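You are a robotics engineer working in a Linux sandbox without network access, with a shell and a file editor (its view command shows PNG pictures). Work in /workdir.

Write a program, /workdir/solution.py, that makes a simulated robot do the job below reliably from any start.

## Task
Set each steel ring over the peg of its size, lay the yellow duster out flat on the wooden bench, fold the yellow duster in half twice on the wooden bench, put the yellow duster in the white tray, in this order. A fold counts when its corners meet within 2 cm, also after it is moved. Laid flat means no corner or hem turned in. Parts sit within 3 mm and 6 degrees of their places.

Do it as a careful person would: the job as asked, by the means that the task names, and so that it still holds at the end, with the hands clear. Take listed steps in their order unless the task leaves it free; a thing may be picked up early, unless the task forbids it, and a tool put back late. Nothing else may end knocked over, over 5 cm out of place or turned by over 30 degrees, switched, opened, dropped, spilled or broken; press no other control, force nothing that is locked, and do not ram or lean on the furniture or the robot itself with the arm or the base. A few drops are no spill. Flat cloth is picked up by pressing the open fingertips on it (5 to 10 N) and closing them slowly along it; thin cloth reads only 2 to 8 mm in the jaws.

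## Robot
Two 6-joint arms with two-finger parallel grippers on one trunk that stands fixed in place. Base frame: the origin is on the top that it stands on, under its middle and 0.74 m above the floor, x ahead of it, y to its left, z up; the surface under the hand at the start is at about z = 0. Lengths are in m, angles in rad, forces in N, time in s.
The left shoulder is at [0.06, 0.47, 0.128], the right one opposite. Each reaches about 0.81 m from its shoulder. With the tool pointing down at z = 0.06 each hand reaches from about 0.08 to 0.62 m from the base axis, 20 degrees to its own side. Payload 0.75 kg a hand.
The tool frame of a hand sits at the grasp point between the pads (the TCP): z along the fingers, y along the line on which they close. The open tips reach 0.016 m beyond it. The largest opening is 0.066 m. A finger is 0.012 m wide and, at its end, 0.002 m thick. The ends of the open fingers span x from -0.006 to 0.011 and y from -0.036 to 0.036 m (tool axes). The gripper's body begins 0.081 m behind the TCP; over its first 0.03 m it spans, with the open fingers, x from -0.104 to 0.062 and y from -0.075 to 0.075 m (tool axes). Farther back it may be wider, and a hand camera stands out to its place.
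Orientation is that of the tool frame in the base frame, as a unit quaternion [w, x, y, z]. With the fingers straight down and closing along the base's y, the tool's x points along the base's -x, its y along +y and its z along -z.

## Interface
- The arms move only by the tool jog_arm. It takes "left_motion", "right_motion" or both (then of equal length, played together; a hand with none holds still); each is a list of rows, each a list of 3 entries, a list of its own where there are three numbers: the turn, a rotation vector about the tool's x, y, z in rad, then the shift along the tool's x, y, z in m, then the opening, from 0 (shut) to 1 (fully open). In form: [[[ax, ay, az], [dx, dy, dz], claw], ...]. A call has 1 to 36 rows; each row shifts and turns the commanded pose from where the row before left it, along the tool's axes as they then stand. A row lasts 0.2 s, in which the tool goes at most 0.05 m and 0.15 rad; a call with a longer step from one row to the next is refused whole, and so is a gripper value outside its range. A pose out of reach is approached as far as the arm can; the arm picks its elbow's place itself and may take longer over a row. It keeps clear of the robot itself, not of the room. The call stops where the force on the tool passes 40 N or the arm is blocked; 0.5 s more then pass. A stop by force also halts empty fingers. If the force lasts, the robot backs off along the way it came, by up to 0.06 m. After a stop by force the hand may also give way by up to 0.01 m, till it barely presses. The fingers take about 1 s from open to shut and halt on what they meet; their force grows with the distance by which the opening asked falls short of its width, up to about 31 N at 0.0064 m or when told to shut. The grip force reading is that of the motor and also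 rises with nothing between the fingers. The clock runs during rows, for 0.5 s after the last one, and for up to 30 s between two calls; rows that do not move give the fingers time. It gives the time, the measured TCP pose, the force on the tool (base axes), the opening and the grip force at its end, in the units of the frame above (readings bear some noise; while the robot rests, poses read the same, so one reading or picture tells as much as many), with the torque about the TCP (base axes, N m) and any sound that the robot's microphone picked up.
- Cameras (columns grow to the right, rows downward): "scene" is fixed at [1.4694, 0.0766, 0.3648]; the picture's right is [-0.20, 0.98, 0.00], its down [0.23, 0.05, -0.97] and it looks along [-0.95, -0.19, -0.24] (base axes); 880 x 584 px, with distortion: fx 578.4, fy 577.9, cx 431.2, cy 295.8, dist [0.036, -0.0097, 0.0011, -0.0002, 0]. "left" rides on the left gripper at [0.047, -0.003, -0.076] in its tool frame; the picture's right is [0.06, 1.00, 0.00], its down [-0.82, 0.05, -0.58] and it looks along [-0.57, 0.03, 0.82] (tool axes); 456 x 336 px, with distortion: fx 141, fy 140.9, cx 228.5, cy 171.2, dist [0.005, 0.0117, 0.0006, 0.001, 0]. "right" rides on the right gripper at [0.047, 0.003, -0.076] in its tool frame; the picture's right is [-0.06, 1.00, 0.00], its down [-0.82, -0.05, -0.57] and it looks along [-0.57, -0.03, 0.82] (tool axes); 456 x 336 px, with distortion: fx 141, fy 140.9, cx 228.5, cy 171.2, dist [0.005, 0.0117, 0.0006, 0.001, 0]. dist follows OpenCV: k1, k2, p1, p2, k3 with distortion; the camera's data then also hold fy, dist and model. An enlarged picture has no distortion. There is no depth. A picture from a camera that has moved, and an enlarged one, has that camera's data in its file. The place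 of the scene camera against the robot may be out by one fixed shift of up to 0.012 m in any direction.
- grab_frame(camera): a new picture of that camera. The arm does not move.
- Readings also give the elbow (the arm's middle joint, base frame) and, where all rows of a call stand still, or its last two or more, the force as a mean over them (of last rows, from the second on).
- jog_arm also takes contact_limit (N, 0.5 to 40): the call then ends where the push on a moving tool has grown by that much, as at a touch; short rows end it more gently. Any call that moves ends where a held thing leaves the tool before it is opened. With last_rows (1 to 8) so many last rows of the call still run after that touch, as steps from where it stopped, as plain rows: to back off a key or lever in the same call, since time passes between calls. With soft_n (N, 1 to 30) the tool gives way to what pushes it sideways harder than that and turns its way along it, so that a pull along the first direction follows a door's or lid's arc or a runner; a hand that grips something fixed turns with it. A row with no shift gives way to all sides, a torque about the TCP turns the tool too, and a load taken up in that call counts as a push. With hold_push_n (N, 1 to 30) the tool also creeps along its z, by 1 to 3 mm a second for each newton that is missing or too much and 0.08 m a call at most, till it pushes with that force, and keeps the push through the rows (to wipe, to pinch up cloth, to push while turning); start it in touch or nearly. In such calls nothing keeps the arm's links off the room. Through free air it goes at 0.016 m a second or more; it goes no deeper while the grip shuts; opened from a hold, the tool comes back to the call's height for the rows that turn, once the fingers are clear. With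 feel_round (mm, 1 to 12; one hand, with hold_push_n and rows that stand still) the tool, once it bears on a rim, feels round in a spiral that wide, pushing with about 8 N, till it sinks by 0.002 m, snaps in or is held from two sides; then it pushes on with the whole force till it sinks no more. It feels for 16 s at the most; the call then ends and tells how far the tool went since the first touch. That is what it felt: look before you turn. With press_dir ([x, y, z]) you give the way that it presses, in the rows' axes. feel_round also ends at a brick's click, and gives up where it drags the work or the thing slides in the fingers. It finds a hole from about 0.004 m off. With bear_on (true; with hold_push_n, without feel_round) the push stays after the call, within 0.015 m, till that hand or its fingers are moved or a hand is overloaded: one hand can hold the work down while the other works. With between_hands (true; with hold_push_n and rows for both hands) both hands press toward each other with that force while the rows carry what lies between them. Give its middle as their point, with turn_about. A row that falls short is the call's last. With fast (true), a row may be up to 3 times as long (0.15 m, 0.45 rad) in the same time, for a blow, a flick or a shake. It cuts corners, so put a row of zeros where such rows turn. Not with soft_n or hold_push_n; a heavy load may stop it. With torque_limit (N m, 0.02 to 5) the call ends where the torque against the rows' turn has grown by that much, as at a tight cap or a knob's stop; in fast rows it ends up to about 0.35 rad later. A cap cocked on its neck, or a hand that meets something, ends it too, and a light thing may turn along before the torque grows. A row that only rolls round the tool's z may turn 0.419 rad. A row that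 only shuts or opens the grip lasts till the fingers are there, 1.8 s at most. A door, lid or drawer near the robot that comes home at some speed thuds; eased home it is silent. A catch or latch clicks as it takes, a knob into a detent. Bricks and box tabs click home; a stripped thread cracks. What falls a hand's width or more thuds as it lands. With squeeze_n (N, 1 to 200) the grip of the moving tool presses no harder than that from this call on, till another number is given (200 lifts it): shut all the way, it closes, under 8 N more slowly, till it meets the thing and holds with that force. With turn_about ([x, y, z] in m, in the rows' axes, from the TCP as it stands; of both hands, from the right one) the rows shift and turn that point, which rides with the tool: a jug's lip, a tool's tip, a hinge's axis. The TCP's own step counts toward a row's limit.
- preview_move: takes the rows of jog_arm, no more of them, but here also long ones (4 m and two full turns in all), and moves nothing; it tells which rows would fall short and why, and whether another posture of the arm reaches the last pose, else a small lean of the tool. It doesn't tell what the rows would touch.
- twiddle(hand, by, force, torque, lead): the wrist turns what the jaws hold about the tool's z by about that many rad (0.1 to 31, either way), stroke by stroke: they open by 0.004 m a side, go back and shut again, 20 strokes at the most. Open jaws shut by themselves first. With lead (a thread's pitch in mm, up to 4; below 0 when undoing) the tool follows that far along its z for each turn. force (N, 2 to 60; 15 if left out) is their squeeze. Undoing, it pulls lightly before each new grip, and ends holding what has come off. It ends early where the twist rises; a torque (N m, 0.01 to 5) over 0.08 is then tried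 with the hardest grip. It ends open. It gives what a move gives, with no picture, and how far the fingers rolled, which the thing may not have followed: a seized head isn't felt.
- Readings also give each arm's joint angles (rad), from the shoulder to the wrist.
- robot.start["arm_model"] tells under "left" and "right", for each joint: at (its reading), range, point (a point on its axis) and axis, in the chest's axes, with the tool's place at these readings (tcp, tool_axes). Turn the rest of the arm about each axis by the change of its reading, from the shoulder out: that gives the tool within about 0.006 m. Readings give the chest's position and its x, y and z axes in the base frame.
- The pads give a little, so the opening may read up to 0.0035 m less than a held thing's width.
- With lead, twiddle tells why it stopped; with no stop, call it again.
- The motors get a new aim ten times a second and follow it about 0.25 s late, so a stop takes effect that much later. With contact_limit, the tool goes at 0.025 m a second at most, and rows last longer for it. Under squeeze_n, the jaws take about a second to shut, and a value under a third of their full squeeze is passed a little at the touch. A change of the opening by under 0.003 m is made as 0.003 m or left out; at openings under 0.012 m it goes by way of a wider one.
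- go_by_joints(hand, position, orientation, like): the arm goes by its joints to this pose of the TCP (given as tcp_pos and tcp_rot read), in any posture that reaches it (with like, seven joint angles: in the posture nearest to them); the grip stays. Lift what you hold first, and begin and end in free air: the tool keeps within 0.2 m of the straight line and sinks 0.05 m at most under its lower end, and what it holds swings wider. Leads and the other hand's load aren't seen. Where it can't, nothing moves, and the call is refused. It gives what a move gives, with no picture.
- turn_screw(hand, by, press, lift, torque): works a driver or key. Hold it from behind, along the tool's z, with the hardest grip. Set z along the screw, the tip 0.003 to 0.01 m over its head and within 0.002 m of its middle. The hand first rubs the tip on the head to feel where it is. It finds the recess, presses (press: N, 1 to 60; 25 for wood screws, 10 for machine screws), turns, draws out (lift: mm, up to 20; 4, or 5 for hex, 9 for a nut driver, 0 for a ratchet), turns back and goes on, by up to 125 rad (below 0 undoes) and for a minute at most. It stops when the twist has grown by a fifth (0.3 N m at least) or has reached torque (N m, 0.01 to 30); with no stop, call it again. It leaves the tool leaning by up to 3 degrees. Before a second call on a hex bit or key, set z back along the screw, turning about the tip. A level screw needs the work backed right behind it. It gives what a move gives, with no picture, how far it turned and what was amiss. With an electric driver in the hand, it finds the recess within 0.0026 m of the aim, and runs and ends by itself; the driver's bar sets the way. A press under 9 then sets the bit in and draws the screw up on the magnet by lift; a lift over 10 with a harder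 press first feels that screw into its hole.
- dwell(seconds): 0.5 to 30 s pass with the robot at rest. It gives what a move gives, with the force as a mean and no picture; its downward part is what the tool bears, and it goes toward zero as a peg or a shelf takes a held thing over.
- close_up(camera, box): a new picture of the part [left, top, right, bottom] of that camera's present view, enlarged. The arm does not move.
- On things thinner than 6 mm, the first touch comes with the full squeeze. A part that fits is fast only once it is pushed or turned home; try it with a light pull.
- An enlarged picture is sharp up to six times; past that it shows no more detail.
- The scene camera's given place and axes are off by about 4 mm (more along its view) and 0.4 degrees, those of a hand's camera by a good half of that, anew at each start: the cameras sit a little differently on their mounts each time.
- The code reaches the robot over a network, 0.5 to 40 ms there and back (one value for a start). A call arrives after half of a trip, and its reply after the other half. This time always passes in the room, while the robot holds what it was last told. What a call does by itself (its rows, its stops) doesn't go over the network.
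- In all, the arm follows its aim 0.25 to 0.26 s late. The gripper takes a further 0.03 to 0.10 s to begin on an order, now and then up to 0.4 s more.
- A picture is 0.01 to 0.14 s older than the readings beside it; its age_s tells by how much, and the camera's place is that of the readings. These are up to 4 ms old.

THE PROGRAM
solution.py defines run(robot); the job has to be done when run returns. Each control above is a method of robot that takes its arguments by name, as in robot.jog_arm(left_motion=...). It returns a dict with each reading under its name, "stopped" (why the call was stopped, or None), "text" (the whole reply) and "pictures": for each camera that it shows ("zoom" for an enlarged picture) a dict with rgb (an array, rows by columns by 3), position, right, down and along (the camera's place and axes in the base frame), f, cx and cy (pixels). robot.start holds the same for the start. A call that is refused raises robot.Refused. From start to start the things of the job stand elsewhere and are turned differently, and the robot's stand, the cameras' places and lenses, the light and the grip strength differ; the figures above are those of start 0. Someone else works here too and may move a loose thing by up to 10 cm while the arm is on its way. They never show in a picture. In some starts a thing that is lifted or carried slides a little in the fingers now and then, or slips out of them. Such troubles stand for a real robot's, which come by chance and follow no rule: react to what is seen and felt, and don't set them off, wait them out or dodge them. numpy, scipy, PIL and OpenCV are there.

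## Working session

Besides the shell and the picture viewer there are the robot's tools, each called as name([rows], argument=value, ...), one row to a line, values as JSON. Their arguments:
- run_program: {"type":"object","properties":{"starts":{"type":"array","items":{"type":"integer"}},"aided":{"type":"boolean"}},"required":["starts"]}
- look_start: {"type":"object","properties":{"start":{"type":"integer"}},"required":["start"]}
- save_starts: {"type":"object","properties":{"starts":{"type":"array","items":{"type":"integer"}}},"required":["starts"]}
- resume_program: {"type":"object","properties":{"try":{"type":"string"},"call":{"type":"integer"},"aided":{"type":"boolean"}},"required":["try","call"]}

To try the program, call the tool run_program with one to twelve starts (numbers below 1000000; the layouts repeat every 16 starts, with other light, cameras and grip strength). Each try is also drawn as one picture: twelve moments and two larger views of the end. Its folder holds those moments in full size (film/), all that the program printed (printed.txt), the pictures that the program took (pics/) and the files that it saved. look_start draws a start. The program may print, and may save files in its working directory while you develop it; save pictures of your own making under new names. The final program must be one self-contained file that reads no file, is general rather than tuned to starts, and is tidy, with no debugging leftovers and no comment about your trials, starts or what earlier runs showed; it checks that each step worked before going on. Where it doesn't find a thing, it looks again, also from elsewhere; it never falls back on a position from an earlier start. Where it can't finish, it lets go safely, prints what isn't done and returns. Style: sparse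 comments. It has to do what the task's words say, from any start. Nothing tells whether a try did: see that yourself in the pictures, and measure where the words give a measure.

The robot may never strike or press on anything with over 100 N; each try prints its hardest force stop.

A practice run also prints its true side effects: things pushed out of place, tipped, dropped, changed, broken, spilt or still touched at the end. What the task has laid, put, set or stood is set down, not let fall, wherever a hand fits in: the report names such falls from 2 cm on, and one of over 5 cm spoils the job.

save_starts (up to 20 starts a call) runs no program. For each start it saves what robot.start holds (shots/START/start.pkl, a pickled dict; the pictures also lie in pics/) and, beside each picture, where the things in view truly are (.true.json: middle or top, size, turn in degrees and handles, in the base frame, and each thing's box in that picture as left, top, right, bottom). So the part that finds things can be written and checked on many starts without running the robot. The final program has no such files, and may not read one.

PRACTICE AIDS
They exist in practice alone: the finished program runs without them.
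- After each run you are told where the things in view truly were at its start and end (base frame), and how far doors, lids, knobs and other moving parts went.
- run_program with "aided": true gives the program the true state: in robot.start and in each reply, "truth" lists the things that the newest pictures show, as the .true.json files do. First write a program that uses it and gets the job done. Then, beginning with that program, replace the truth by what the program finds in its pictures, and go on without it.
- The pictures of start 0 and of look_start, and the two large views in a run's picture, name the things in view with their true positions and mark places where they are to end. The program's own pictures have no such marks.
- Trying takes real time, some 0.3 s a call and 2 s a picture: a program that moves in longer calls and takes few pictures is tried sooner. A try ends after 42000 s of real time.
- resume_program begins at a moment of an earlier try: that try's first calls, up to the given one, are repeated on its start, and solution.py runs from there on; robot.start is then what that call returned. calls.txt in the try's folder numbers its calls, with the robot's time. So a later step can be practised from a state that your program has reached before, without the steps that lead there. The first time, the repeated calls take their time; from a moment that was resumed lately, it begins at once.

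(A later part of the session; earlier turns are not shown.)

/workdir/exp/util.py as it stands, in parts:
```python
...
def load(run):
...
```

View /tmp/a.png

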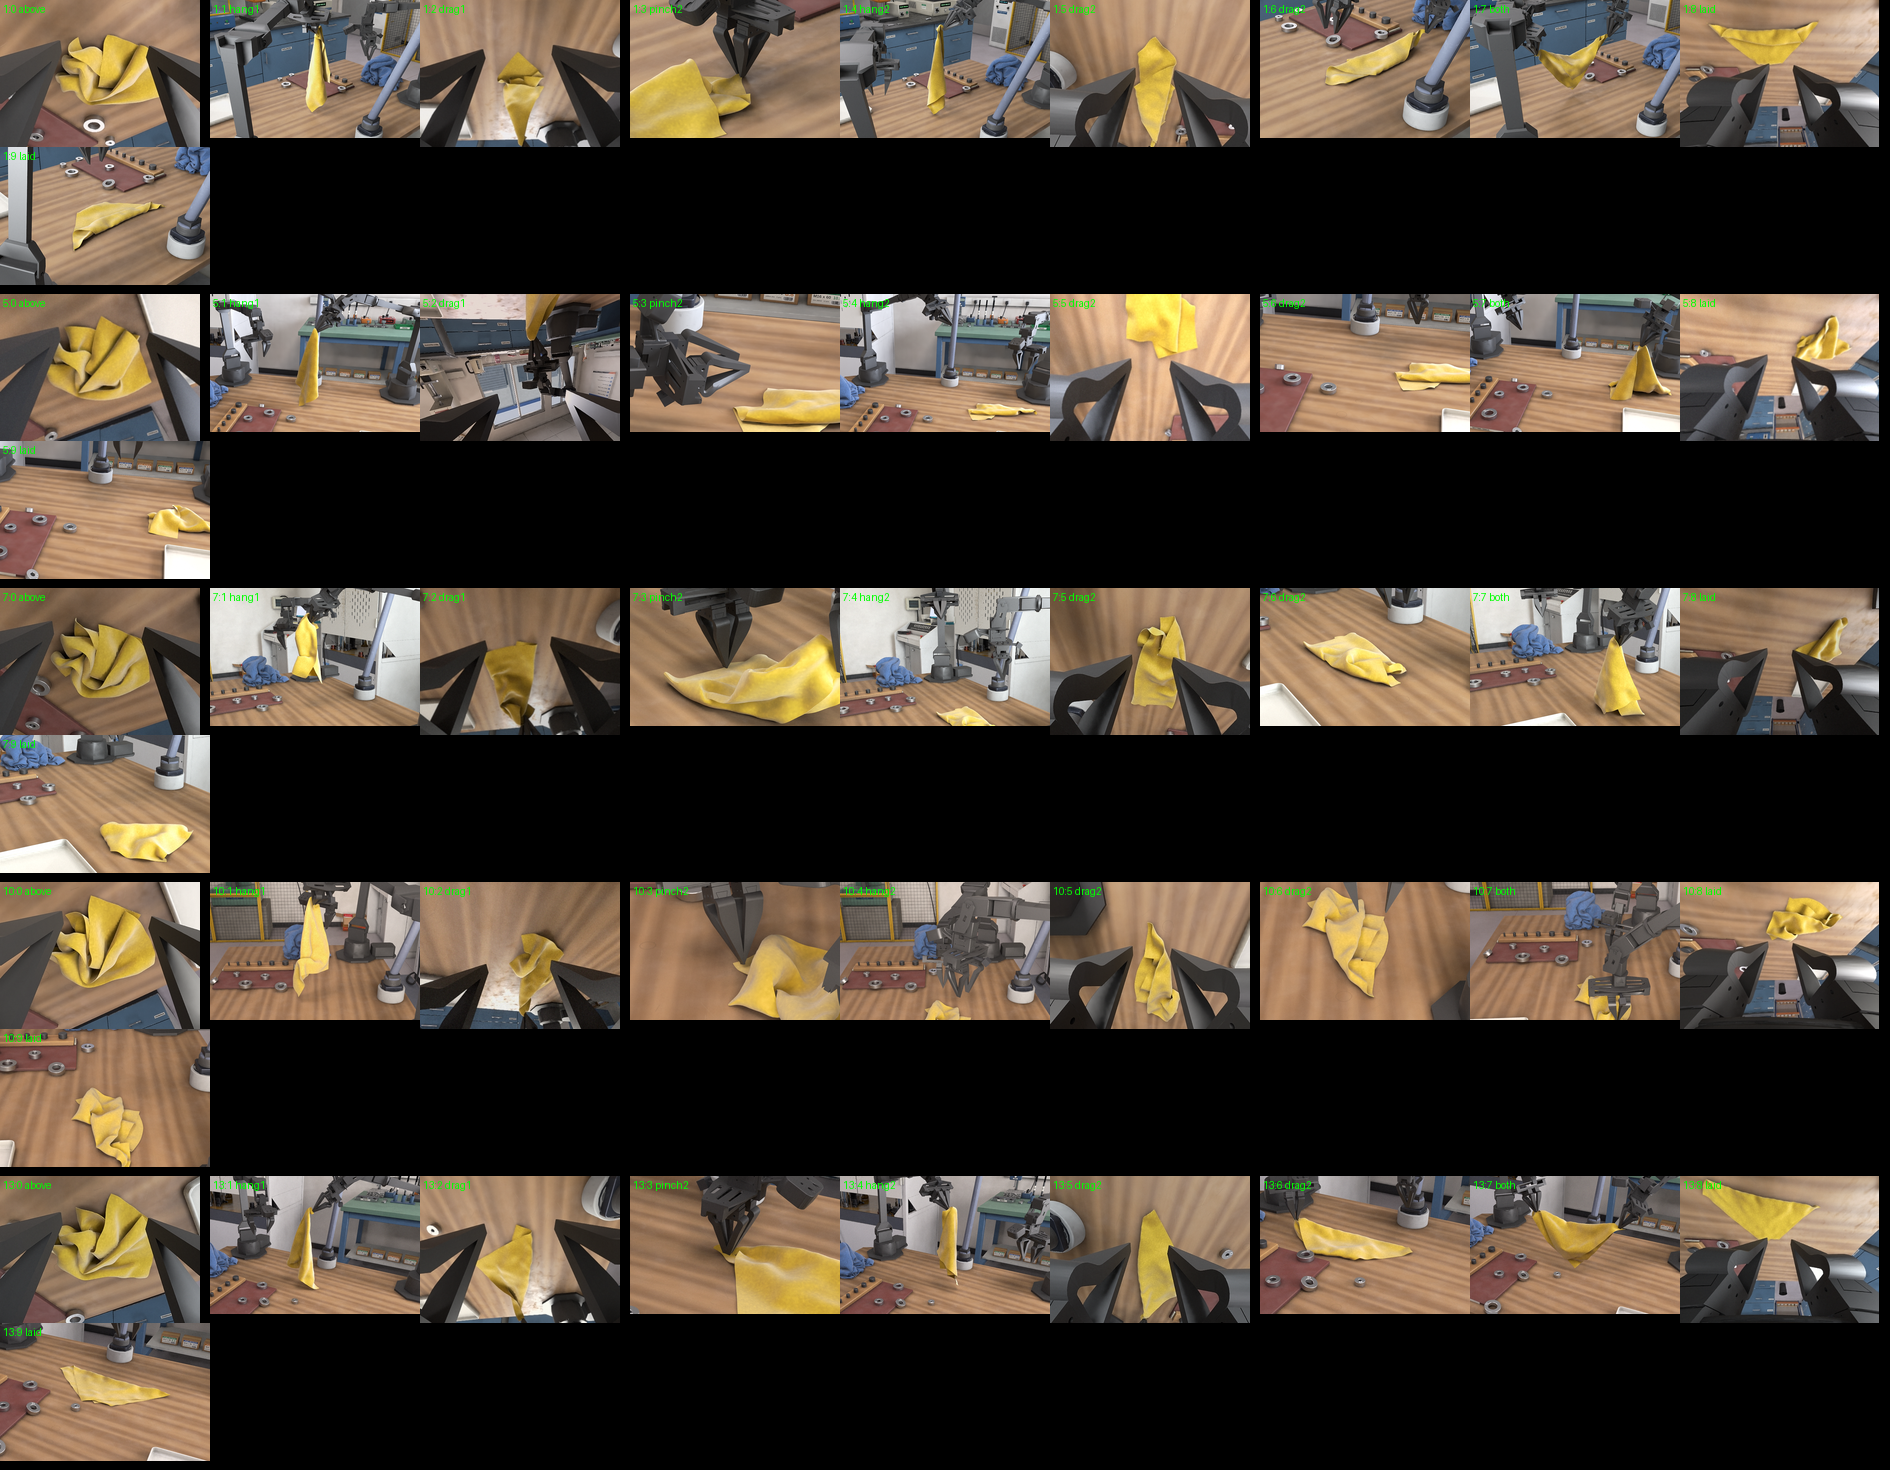

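```bash
cd /workdir; for s in 5 7 10; do echo == $s; cat runs/006_start$s/log.txt | grep -v "  pic" | sed -n 6,13p | cut -c1-330; done
```

```text
== 5
  [41s t=6.9] L aim [0.509, 0.174, 0.019, -0.654, 0.0, 0.0] e [-2.4, 3.4, -1.0] F [-5.0, 2.5, 0.6] w 7.0 R aim [0.25, -0.25, 0.22, 0.858, 0.0, 0.0] e [0.8, -2.5, 5.3] F [0.9, 1.7, 0.6] w 65.9 stopped in row 7 (left hand): the held thing left the tool; the commanded pose is now the measured one
  [76s t=10.0] L aim [0.28, 0.03, 0.38, -1.107, 0.9, 0.0] e [-0.7, 0.7, -4.4] F [3.9, -6.1, 5.4] w 1.6
DUSTER hang1 [0.278, 0.008, 0.187] own [[0.298, -0.035, 0.001], [0.211, 0.04, 0.138], [0.28, 0.035, 0.36], [0.216, 0.027, 0.128]] open 0.11 top 0.378 sides [0.179 0.233 0.241 0.163] diag [0.366 0.017]
  [122s t=14.4] L aim [0.25, 0.388, 0.09, -0.406, 0.3, 0.0] e [-2.9, 0.6, 6.7] F [3.1, -3.3, 0.9] w 1.6
DUSTER drag1 [0.278, 0.253, 0.018] own [[0.388, 0.148, 0.004], [0.214, 0.167, 0.001], [0.239, 0.397, 0.089], [0.267, 0.181, 0.013]] open 0.32 top 0.095 sides [0.175 0.248 0.231 0.126] diag [0.302 0.056]
  [153s t=18.0] R aim [0.413, 0.105, 0.17, 2.1, 1.46, 0.0] e [3.0, -6.1, -9.9] F [-6.3, -5.1, 0.5] w 65.9
  [165s t=19.2] L aim [0.25, 0.388, 0.09, -0.406, 0.3, 0.0] e [-3.5, 1.0, 5.8] F [1.8, -3.6, 1.1] w 1.6 R aim [0.387, 0.15, 0.052, 2.1, 1.46, 0.0] e [21.8, -44.4, 87.3] F [5.2, 5.8, -0.5] w 30.0 right hand out of reach, approached as far as the arm can: row 1 (row 1: joint 2 at its end (1 is at the shoulder); short by 0.021 m an
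  [174s t=20.1] L aim [0.25, 0.388, 0.09, -0.406, 0.3, 0.0] e [-3.6, 1.1, 5.7] F [2.5, -3.0, 1.3] w 1.6 R aim [0.385, 0.159, 0.005, 2.1, 1.46, 0.0] e [18.8, -48.6, 123.8] F [2.4, 1.4, 3.1] w 30.0 right hand out of reach, approached as far as the arm can: row 2 (row 2: joint 2 at its end (1 is at the shoulder); short by 0.021 m a
== 7
  [65s t=8.1] L aim [0.446, 0.103, 0.019, -0.606, 0.0, 0.0] e [0.4, -1.1, -2.7] F [-3.1, 3.5, 8.5] w 2.0
  [100s t=11.2] L aim [0.28, 0.03, 0.38, -1.107, 0.9, 0.0] e [3.4, -4.6, -15.0] F [3.3, -6.9, 4.1] w 2.0
DUSTER hang1 [0.295, 0.01, 0.257] own [[0.24, 0.024, 0.104], [0.248, 0.015, 0.328], [0.282, 0.036, 0.341], [0.322, 0.04, 0.141]] open 0.12 top 0.384 sides [0.224 0.042 0.204 0.091] diag [0.241 0.203]
  [142s t=15.0] L aim [0.25, 0.283, 0.09, -0.778, 0.3, 0.0] e [0.0, -1.5, -1.1] F [3.0, -3.7, 0.3] w 2.0
DUSTER drag1 [0.277, 0.181, 0.03] own [[0.256, 0.036, 0.001], [0.207, 0.285, 0.051], [0.237, 0.296, 0.074], [0.29, 0.072, 0.001]] open 0.34 top 0.11 sides [0.259 0.039 0.241 0.05 ] diag [0.271 0.234]
  [159s t=16.8] R aim [0.257, -0.014, 0.17, 1.595, 0.0, 0.0] e [0.8, -4.7, -0.4] F [-4.8, -10.4, -3.0] w 66.0
  [170s t=17.9] R aim [0.256, 0.054, 0.066, 1.595, 0.0, 0.0] e [1.0, -7.3, -1.3] F [-3.5, -12.2, -1.1] w 30.0
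  [178s t=18.8] R aim [0.255, 0.061, 0.019, 1.595, 0.0, 0.0] e [2.9, -1.7, 3.2] F [0.6, 0.7, 1.4] w 30.0
== 10
  [59s t=8.1] L aim [0.475, 0.173, 0.019, -0.528, 0.0, 0.0] e [-1.3, 1.2, -1.0] F [-4.2, 2.6, 5.8] w 1.7
  [97s t=11.4] L aim [0.28, 0.03, 0.38, -1.107, 0.9, 0.0] e [3.5, -2.3, -10.4] F [5.2, -7.6, 5.7] w 1.7
DUSTER hang1 [0.3, -0.005, 0.189] own [[0.349, 0.029, 0.027], [0.248, -0.077, 0.139], [0.287, 0.025, 0.339], [0.236, -0.035, 0.108]] open 0.13 top 0.373 sides [0.184 0.228 0.244 0.153] diag [0.318 0.054]
  [144s t=15.9] L aim [0.25, 0.359, 0.09, -0.53, 0.3, 0.0] e [-0.1, 0.6, 1.7] F [3.9, -4.2, 1.0] w 1.7
DUSTER drag1 [0.281, 0.2, 0.02] own [[0.362, 0.075, 0.002], [0.204, 0.141, 0.001], [0.243, 0.372, 0.069], [0.211, 0.139, 0.001]] open 0.36 top 0.091 sides [0.171 0.244 0.245 0.164] diag [0.327 0.007]
  [168s t=18.5] R aim [0.38, 0.028, 0.17, 1.947, 0.44, 0.0] e [2.1, 2.3, -7.2] F [5.7, 7.2, 1.2] w 66.0
  [181s t=19.7] R aim [0.358, 0.085, 0.064, 1.947, 0.48, 0.0] e [1.6, -4.4, -3.6] F [-6.9, -9.8, -0.7] w 29.9
  [191s t=20.7] R aim [0.357, 0.089, 0.017, 1.947, 0.48, 0.0] e [6.7, -1.1, 10.5] F [4.2, 3.6, 10.7] w 30.3
```

```bash
cd /workdir && ls && cat src/core.py && cat src/dev.py
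```

```text
exp
pics
runs
shots
solution.py
src
start0
tools_m.py
import cv2
import numpy as np
from scipy.ndimage import gaussian_filter1d, map_coordinates
from scipy.optimize import least_squares
from scipy.spatial.transform import Rotation

UP = np.array([0.0, 0.0, 1.0])
DOWN = np.diag([-1.0, 1.0, -1.0])
TIP = 0.016
JAW = 0.066
WRIST = 0.2
REACH = 0.592


class Trouble(Exception):
    """A step could not be done."""


def turn(vector):
    return Rotation.from_rotvec(vector).as_matrix()


def turn_of(matrix):
    return Rotation.from_matrix(matrix).as_rotvec()


def norm(v):
    return np.linalg.norm(v, axis=-1)


def unit(v):
    return v / np.maximum(norm(v), 1e-9)[..., None]


def wrap(angle):
    return (angle + np.pi) % (2 * np.pi) - np.pi


def heading(v):
    return np.arctan2(v[1], v[0])


def level(angle):
    return np.array([np.cos(angle), np.sin(angle), 0.0])


def at(point, z):
    return np.array([point[0], point[1], z])


def axes_of(pose):
    """Tool axes of a pose [x, y, z, yaw, tilt, roll]; tilt points the fingers ahead."""
    return Rotation.from_euler("ZYX", [pose[3], -pose[4], pose[5]]).as_matrix() @ DOWN


class Hand:
    def __init__(self, side, start):
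        self.side = side
        self.sign = 1 if side == "left" else -1
        self.model = start["arm_model"][side]
        self.chest = np.array(start["chest position"])
        self.shoulder = self.chest + self.model["point"][1]
        self.read(start)
        self.aim = np.r_[self.pos, 0.0, 0.0, 0.0]
        self.grip = 1.0

    def read(self, reply):
        w, x, y, z = reply[self.side + "_tcp_rot"]
        self.rot = Rotation.from_quat([x, y, z, w]).as_matrix()
        self.pos = np.array(reply[self.side + "_tcp_pos"])
        self.joints = np.array(reply[self.side + "_joint angles"])
        self.force = np.array(reply[self.side + "_force"])
        self.width = reply[self.side + "_width"]

    def bearing(self, point):
        return heading(np.asarray(point)[:2] - self.shoulder[:2])

    def stretch(self, pose):
        return norm(pose[:3] - WRIST * axes_of(pose)[:, 2] - self.shoulder)

    def pose(self, point, yaw=None, tilt=0.0, roll=0.0, reach=REACH):
        """A pose at the point, tilted further where the arm would not reach."""
        bearing = self.bearing(point)
        yaw = bearing if yaw is None else bearing + wrap(yaw - bearing)
        pose = np.r_[point, yaw, tilt, roll]
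        way = 0.02 if np.cos(yaw - bearing) > 0 else -0.02
        while self.stretch(pose) > reach and abs(pose[4]) < 1.45:
            pose[4] += way
        return pose


class Body:
    """Moves the hands and keeps track of their commanded poses."""

    def __init__(self, robot):
        self.robot = robot
        self.left = Hand("left", robot.start)
        self.right = Hand("right", robot.start)
        self.hands = (self.left, self.right)

    def other(self, hand):
        return self.right if hand is self.left else self.left

    def note(self, reply):
        self.reply = reply
        for hand in self.hands:
            hand.read(reply)
        dev_note(self, reply)  # dev

    def play(self, tracks, **options):
        """Runs {hand: [(pose, grip), ...]}, a row an entry. False if it ended early."""
        count = len(next(iter(tracks.values())))
        for first in range(0, count, 36):
            rows, paths = {}, {}
            for hand, track in tracks.items():
                part = track[first:first + 36]
                paths[hand] = np.array([hand.aim] + [pose for pose, _ in part])
                rows[hand.side + "_motion"] = [
                    [turn_of(axes_of(a).T @ axes_of(b)).tolist(), ((b - a)[:3] @ axes_of(a)).tolist(), float(grip)]
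                    for a, (b, grip) in zip(paths[hand], part)]
                hand.aim, hand.grip = part[-1][0].copy(), part[-1][1]
            self.note(self.robot.jog_arm(**rows, **options))
            if self.reply["stopped"] or "out of reach" in self.reply["text"]:
                for hand, path in paths.items():
                    hand.aim = self.nearest(hand, path)
                return False
        return True

    @staticmethod
    def nearest(hand, path):
        steps = np.linspace(0, len(path) - 1, 20 * len(path))
        poses = np.stack([np.interp(steps, np.arange(len(path)), column) for column in path.T], 1)
        turns = Rotation.from_euler("ZYX", poses[:, 3:] * [1, -1, 1]) * Rotation.from_matrix(DOWN @ hand.rot.T)
        best = poses[np.argmin(norm(poses[:, :3] - hand.pos) + 0.1 * turns.magnitude())]
        if norm(best[:3] - hand.pos) > 0.02:
            best[:3] = hand.pos
        return best

    def move(self, goals, speed=0.22, grip=None, hold=0, **options):
        """Moves {hand: pose or list of poses} together on straight legs."""
        goals = {hand: np.atleast_2d(poses) for hand, poses in goals.items()}
        tracks = {hand: [] for hand in goals}
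        for leg in range(len(next(iter(goals.values())))):
            ends = {hand: (poses[leg - 1] if leg else hand.aim, poses[leg]) for hand, poses in goals.items()}
            rows = max(max(norm((b - a)[:3]) / (0.2 * speed), norm((b - a)[3:]) / 0.135) for a, b in ends.values())
            rows = max(1, int(np.ceil(rows)))
            for hand, (a, b) in ends.items():
                opening = grip.get(hand, hand.grip) if isinstance(grip, dict) else hand.grip if grip is None else grip
                tracks[hand] += [(a + (b - a) * (row + 1) / rows, opening) for row in range(rows)]
        return self.play({hand: track + track[-1:] * hold for hand, track in tracks.items()}, **options)
import os, time, pickle
_LOG = open('log.txt', 'w', buffering=1)
_T0 = time.time()
DEV = {'truth': None, 'pics': [], 't': 0}
def log(*a):
    import numpy as np
    with np.printoptions(precision=4, suppress=True, linewidth=220):
        print(*a, file=_LOG)
def dev_note(body, r):
    import numpy as np
    DEV['truth'] = r.get('truth'); DEV['t'] = r['time']; DEV['n'] = DEV.get('n', 0) + 1
    extra = [l[:150] for l in r['text'].split('\n') if not l.startswith(('left_', 'right_', 'chest', 'time', 'left joints allow', 'right joints allow'))]
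    s = f"  [{time.time()-_T0:.0f}s t={r['time']:.1f}]"
    for h in body.hands:
        key = (tuple(h.aim), h.grip)
        if DEV.get(h.side) != key or extra:
            s += f" {h.side[0].upper()} aim {np.round(h.aim,3).tolist()} e {np.round((h.pos-h.aim[:3])*1000,1).tolist()} F {h.force.tolist()} w {h.width*1000:.1f}"
        DEV[h.side] = key
    log(s, *extra)
def dev_truth(name):
    T = [t for t in (DEV['truth'] or []) if name in t['name']]
    return T[0] if T else None
def dev_cloth(tag=''):
    import numpy as np
    T = dev_truth('yellow duster')
    if T is None: return None
    c = np.array(T['own_corners'])
    log('DUSTER', tag, T['centre'], 'own', T['own_corners'], 'open', T['lies_open'], 'top', T['top_z'], 'sides', np.linalg.norm(c-np.roll(c,-1,0),axis=1).round(3), 'diag', np.linalg.norm(c[:2]-c[2:],axis=1).round(3))
    return T
def dev_pic(reply, name, box, tag, body=None):
    p = list(reply['pictures'].values())[0]
    DEV['truth'] = reply.get('truth')
    e = dict(cam=name, box=box, tag=tag, pic=p, truth=reply.get('truth'), t=DEV['t'], read={k: v for k, v in getattr(body, 'reply', {}).items() if k not in ('pictures', 'truth', 'text')})
    import cv2
    n = len(DEV['pics']); DEV['pics'].append(1)
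    e['pic'] = dict(p, rgb=None); e['png'] = cv2.imencode('.png', p['rgb'])[1].tobytes(); e['n'] = n
    with open('log.pkl', 'ab') as f: pickle.dump(e, f)
    log('  pic', n, name, tag)
    return p
```

```bash
cd /workdir && cat exp/x.py exp/e4.py exp/util.py exp/fit0.py; ls runs shots/0 shots/0/pics
```

```text
def shot(b,cam,P=None,zoom=1,tag=''):
    if P is None: return dev_pic(b.robot.grab_frame(camera=cam),cam,None,tag,b)
    ref=b.robot.start['pictures'][cam]; Rc=np.array([ref['right'],ref['down'],ref['along']]).T; pc=ref['position']
    if cam!='scene':
        h=getattr(b,cam); h0=Hand(cam,b.robot.start); M=h.rot@h0.rot.T; Rc=M@Rc; pc=h.pos+M@(pc-h0.pos)
    q=(np.array(P)-pc)@Rc; u=ref['f']*q[0]/q[2]+ref['cx']; v=ref['f']*q[1]/q[2]+ref['cy']
    H,W=ref['rgb'].shape[:2]; w,h=W/zoom,H/zoom
    l=np.clip(u-w/2,0,W-w); t=np.clip(v-h/2,0,H-h); box=[int(l),int(t),int(l+w),int(t+h)]
    return dev_pic(b.robot.close_up(camera=cam,box=box),cam,box,tag,b)
def corners(tag=''): return np.array(dev_cloth(tag)['own_corners'])
def near_yaw(h,p,yaw):
    return yaw+np.pi if abs(wrap(yaw-h.bearing(p)))>np.pi/2 else yaw
def pinch(b,spots,opening=0.03,push=6,via=True):
    # spots {hand:(xy,yaw,tilt)}
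    P={}
    for h,(xy,yaw,tilt) in spots.items():
        p=h.pose(at(xy,0.07),yaw,tilt); p[:3]=at(xy,0)-TIP*axes_of(p)[:,2]; P[h]=p
    g=opening/JAW
    b.move({h:p+[0,0,.05,0,0,0] for h,p in P.items()},grip=g)
    b.move({h:p+np.r_[(h.aim[:3]-h.pos)[:2],0.003,0,0,0] for h,p in P.items()},speed=.12)
    gs=[g]*3+list(np.linspace(g,0,6)[1:])+[0,0]
    h0=next(iter(P))
    b.play({h:[(h.aim,x) for x in gs] for h in P},hold_push_n=push)
    for h in P: h.aim[2]=h.pos[2]-0.003
def release(b,hands,opening=0.04,up=0.08,away=(0,0)):
    b.move({h:h.aim for h in hands},grip=opening/JAW)
    b.move({h:h.aim+[away[0],away[1],up,0,0,0] for h in hands},speed=.15)
def run(robot):
    b=Body(robot); L,R=b.left,b.right; DEV['truth']=robot.start['truth']
    T=dev_cloth('start'); c=np.array(T['centre']); K=corners(); k=K[2]
    u=unit((c-k)[:2]); X=0.25
    b.move({R:R.pose([X,-0.25,0.22]),L:L.pose([c[0]-.08,c[1]+.06,0.14])})
    shot(b,'left',c,2.2,'above')
    pinch(b,{L:(k[:2]+u*0.015,near_yaw(L,k,heading(u)),0)})
    b.move({L:[L.pose([c[0]-.08,c[1],0.2]),L.pose([X+.03,0.03,0.38],tilt=.9)]},hold=1)
    shot(b,'scene',[X+.03,.03,.22],1.8,'hang1'); K=corners('hang1')
    low=L.pos[2]-K[:,2].min()
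    b.move({L:[L.pose([X+.03,-0.04,low+.02],tilt=.9),L.pose([X+.02,0.06,low-.03],tilt=.8),L.pose([X,0.20,low*.55],tilt=.5),L.pose([X,0.04+low*.93,.09],tilt=.3)]},speed=.18)
    K=corners('drag1'); k=K[norm(K-L.pos).argmax()]; u=unit((L.pos-k)[:2])
    b.move({R:R.pose(at(k[:2]-u*.05,0.17),heading(u))})
    shot(b,'right',at(k[:2]+u*.08,0),1.6,'drag1')
    pinch(b,{R:(k[:2]+u*0.018,heading(u),0)})
    shot(b,'scene',R.pos,6,'pinch2')
    release(b,[L],up=.12)
    b.move({R:[R.pose([X,0.0,0.15],tilt=.4),R.pose([X+.03,0.0,0.40],tilt=1.0)],L:[L.pose([X,0.33,0.22]),L.pose([X,0.33,0.22])]},hold=1)
    shot(b,'scene',[X+.03,0,.22],1.8,'hang2'); K=corners('hang2')
    low=R.pos[2]-K[:,2].min()
    b.move({R:[R.pose([X+.03,0.12,low+.02],tilt=1.1),R.pose([X+.02,0.02,low-.03],tilt=.8),R.pose([X,-0.12,low*.55],tilt=.5),R.pose([X,0.06-low*.97,.06],tilt=.3)]},speed=.18)
    K=corners('drag2'); i=norm(K-R.pos).argmin(); k=K[(i+2)%4]; u=unit((R.pos-k)[:2])
    b.move({L:L.pose(at(k[:2]+u*.03,0.17),heading(u))})
    shot(b,'left',at(k[:2]+u*.1,0),1.6,'drag2')
    shot(b,'scene',at(k[:2]+u*.15,0),3,'drag2')
    grasp=k[:2]+u*0.022
    pinch(b,{L:(grasp,heading(u),0)})
    D=norm(L.pos-R.pos)-.01; log('D',D)
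    def both(x,z,d=D,y=0.05,t=0.5): return L.pose([x,y+d/2,z],-np.pi/2+.3,t),R.pose([x,y-d/2,z],np.pi/2-.3,t)
    def go(*legs,**k): b.move({L:[l[0] for l in legs],R:[l[1] for l in legs]},**k)
    go(both(.27,.1,D-.03,-.02),both(.36,.24,D-.01),hold=1)
    shot(b,'scene',[.36,.05,.12],2,'both'); corners('both')
    go(both(.38,.19),both(.33,.14),both(.25,.06),both(.19,.028),speed=.15)
    release(b,[L,R])
    b.move({R:R.pose([.2,-0.28,0.22]),L:L.pose([.27,.1,0.22],0)})
    shot(b,'left',None,1,'laid'); shot(b,'scene',[.28,.05,0],2.5,'laid'); corners('laid')
import pickle, cv2, numpy as np, sys, glob, os
from PIL import Image, ImageDraw
def load(run):
    if not run.startswith('/'): run='/workdir/runs/'+run
    L=[]
    with open(run+'/log.pkl','rb') as f:
        while True:
            try: e=pickle.load(f)
            except Exception: break
            L.append(e)
    return L
def pic(e):
    return dict(e['pic'],rgb=cv2.imdecode(np.frombuffer(e['png'],np.uint8),1))
def grid(items,out='/tmp/a.png',cols=6,w=300,aspect=0.7):
    if os.path.exists(out): os.remove(out)
    h=int(w*aspect); m=Image.new('RGB',(w*cols,h*((len(items)+cols-1)//cols)))
    for k,it in enumerate(items):
        if it is None: continue
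        rgb,t=it; i=Image.fromarray(rgb); s=min(w/i.width,h/i.height); i=i.resize((int(i.width*s),int(i.height*s)),Image.LANCZOS); ImageDraw.Draw(i).text((3,3),t,fill=(0,255,0)); m.paste(i,(k%cols*w,k//cols*h))
    m.save(out)
if __name__=='__main__':
    # util.py cols w tagregex runs...
    import re
    cols,w,rx=int(sys.argv[1]),int(sys.argv[2]),sys.argv[3]; items=[]
    for r in sys.argv[4:]:
        r=os.path.basename(r.rstrip('/'))
        row=[(pic(e)['rgb'],f"{r.split('start')[-1]}:{e['n']} {e['tag']}") for e in load(r) if re.search(rx,e['tag']+'#'+str(e['n'])+'#'+e['cam'])]
        items+=row+([None]*(-len(row)%cols) if len(row)>cols//2 else [])
    grid(items,cols=cols,w=w)
import numpy as np, cv2, pickle
from scipy.spatial.transform import Rotation as Rot
from scipy.optimize import least_squares
from scipy.ndimage import map_coordinates, gaussian_filter1d
def Rv(v): return Rot.from_rotvec(v).as_matrix()
def rv(R): return Rot.from_matrix(R).as_rotvec()
def R_of(q): return Rot.from_quat([q[1],q[2],q[3],q[0]]).as_matrix()
class Cam:
    def __init__(s,p):
        s.rgb=p['rgb']; R=np.c_[p['right'],p['down'],p['along']]; u,_,v=np.linalg.svd(R); s.R=u@v; s.p=np.array(p['position'],float)
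        s.f=np.array([p['f'],p.get('fy',p['f'])]); s.c=np.array([p['cx'],p['cy']]); s.k=np.array(p.get('dist',np.zeros(5)))
    def proj(s,P,x=None):
        R,p=(s.R,s.p) if x is None else (Rv(x[:3])@s.R,s.p+x[3:6])
        q=(P-p)@R; z=np.maximum(q[...,2],1e-3); x=q[...,0]/z; y=q[...,1]/z
        k1,k2,p1,p2,k3=s.k; r2=x*x+y*y; f=1+k1*r2+k2*r2*r2
        return np.stack([x*f+2*p1*x*y+p2*(r2+2*x*x),y*f+p1*(r2+2*y*y)+2*p2*x*y],-1)*s.f+s.c
A=np.linspace(0,2*np.pi,48,endpoint=False); C=np.c_[np.cos(A),np.sin(A),0*A]
def body(c,prof): return np.concatenate([C*r+[0,0,z] for r,z in prof])+c
def hull_samples(u,n=48):
    h=cv2.convexHull(u.astype(np.float32),returnPoints=False)[:,0]
    i=h; j=np.roll(h,-1); L=np.linalg.norm(u[j]-u[i],axis=1); cum=np.r_[0,np.cumsum(L)]
    s=(np.arange(n)+.5)/n*cum[-1]; k=np.searchsorted(cum,s)-1; t=(s-cum[k])/L[k]
    d=(u[j]-u[i])[k]/L[k,None]; nn=np.c_[d[:,1],-d[:,0]]
    pts=u[i[k]]*(1-t[:,None])+u[j[k]]*t[:,None]
    if ((pts-pts.mean(0))*nn).sum()<0: nn=-nn
    return i[k],j[k],t[:,None],pts,nn
def edge(img,pts,nn,rng,sign,off=0.0):
    s=np.arange(-rng,rng+.01,.5); q=pts[:,None]+nn[:,None]*s[None,:,None]-off
    v=map_coordinates(img,[q[...,1],q[...,0]],order=1,mode='nearest')
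    g=sign*gaussian_filter1d(v,1.5,axis=1,order=1); k=np.clip(g.argmax(1),1,len(s)-2); r=np.arange(len(k))
    a,b,c=g[r,k-1],g[r,k],g[r,k+1]; d=s[k]+.5*np.clip(.5*(a-c)/np.minimum(a-2*b+c,-1e-6),-1,1)
    H,W=img.shape; ok=(b>2)&(pts[:,0]>3)&(pts[:,0]<W-4)&(pts[:,1]>3)&(pts[:,1]<H-4)
    return pts+nn*d[:,None],ok
runs:
002_start0
003_start0
003_start3
003_start5
004_start0
004_start3
005_start0
005_start1
005_start10
005_start2
005_start7
005_start8
006_start1
006_start10
006_start13
006_start5
006_start7

shots/0:
pics
start.pkl

shots/0/pics:
000_left.json
000_left.png
000_left.true.json
000_right.json
000_right.png
000_right.true.json
000_scene.json
000_scene.png
000_scene.true.json
```

View /workdir/start0/pics/000_scene.png

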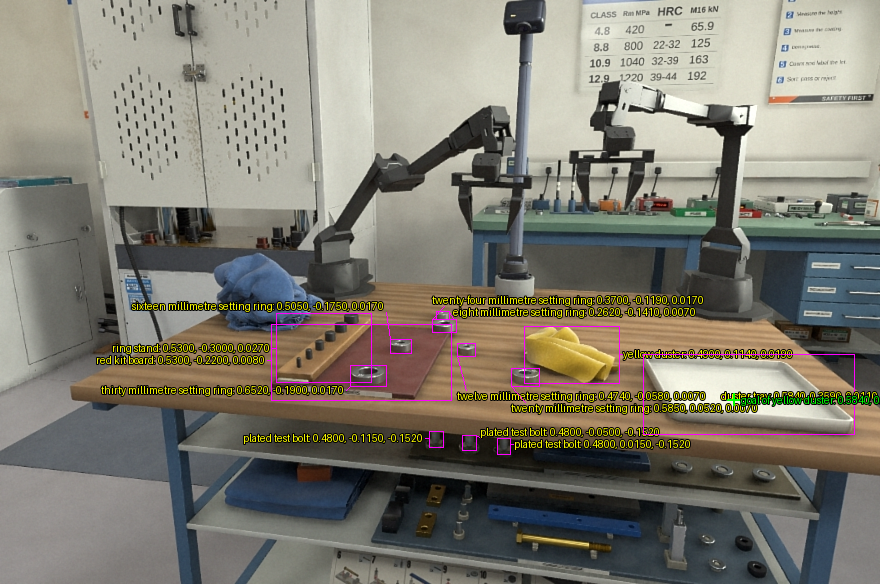

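```bash
cd /workdir && cat shots/0/pics/000_scene.true.json | python3 -c "
import json,sys
d=json.load(sys.stdin)
for t in (d if isinstance(d,list) else d.get('things',d)): print(t)
" | cut -c1-700; python3 exp/util.py 6 300 '.' runs/006_start1 runs/006_start7
```

```text
{'name': 'eight millimetre setting ring', 'centre': [0.262, -0.141, 0.007], 'size': [0.026, 0.026, 0.014], 'yaw': -117.0, 'tilt': 0, 'foot_top_z': [0.0, 0.014], 'box': [436, 311, 449, 319]}
{'name': 'twelve millimetre setting ring', 'centre': [0.474, -0.058, 0.007], 'size': [0.03, 0.03, 0.014], 'yaw': 151.0, 'tilt': 0, 'foot_top_z': [0.0, 0.014], 'box': [457, 343, 475, 356]}
{'name': 'sixteen millimetre setting ring', 'centre': [0.505, -0.175, 0.017], 'size': [0.035, 0.035, 0.014], 'yaw': 74.0, 'tilt': 0, 'foot_top_z': [0.01, 0.024], 'box': [390, 339, 411, 353]}
{'name': 'twenty millimetre setting ring', 'centre': [0.585, 0.052, 0.007], 'size': [0.04, 0.04, 0.014], 'yaw': -152.0, 'tilt': 0, 'foot_top_z': [0.0, 0.014], 'box': [511, 368, 539, 386]}
{'name': 'twenty-four millimetre setting ring', 'centre': [0.37, -0.119, 0.017], 'size': [0.046, 0.046, 0.014], 'yaw': 113.0, 'tilt': 0, 'foot_top_z': [0.01, 0.024], 'box': [432, 319, 456, 332]}
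{'name': 'thirty millimetre setting ring', 'centre': [0.652, -0.19, 0.017], 'size': [0.052, 0.052, 0.014], 'yaw': 75.0, 'tilt': 0, 'foot_top_z': [0.01, 0.024], 'box': [350, 365, 386, 386]}
{'name': 'yellow duster', 'centre': [0.49, 0.114, 0.019], 'corners': [[0.406, 0.065, 0.002], [0.495, 0.048, 0.043], [0.581, 0.144, 0.001], [0.454, 0.189, 0.001]], 'top_z': 0.054, 'own_corners': [[0.46, 0.045, 0.001], [0.412, 0.153, 0.001], [0.454, 0.189, 0.001], [0.581, 0.144, 0.001]], 'lies_open': 0.23, 'box': [524, 326, 619, 383]}
{'name': 'wooden bench', 'top': [0.335, -0.05, 0.0], 'size': [1.18, 0.79], 'yaw': 90.0}
{'name': 'white tray', 'top': [0.584, 0.359, 0.003], 'size': [0.21, 0.21], 'yaw': 91.0}
{'name': 'red kit board', 'centre': [0.53, -0.22, 0.008], 'size': [0.23, 0.33, 0.016], 'yaw': 90.0, 'tilt': 0, 'foot_top_z': [0.0, 0.016], 'box': [271, 324, 451, 400]}
{'name': 'ring stand', 'centre': [0.53, -0.3, 0.027], 'size': [0.06, 0.31, 0.033], 'yaw': 90.0, 'tilt': 0, 'foot_top_z': [0.01, 0.043], 'box': [276, 313, 371, 382]}
{'name': 'plated test bolt', 'centre': [0.48, -0.05, -0.152], 'size': [0.024, 0.028, 0.075], 'yaw': 90.0, 'tilt': 0, 'foot_top_z': [-0.19, -0.115], 'box': [462, 435, 476, 450]}
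{'name': 'plated test bolt', 'centre': [0.48, 0.015, -0.152], 'size': [0.024, 0.028, 0.075], 'yaw': 90.0, 'tilt': 0, 'foot_top_z': [-0.19, -0.115], 'box': [497, 438, 510, 454]}
{'name': 'plated test bolt', 'centre': [0.48, -0.115, -0.152], 'size': [0.024, 0.028, 0.075], 'yaw': 90.0, 'tilt': 0, 'foot_top_z': [-0.19, -0.115], 'box': [429, 431, 443, 447]}
{'name': 'duster tray', 'centre': [0.584, 0.359, 0.011], 'size': [0.22, 0.22, 0.022], 'yaw': 91.0, 'tilt': 0, 'foot_top_z': [0.0, 0.022], 'box': [643, 354, 854, 434]}
```

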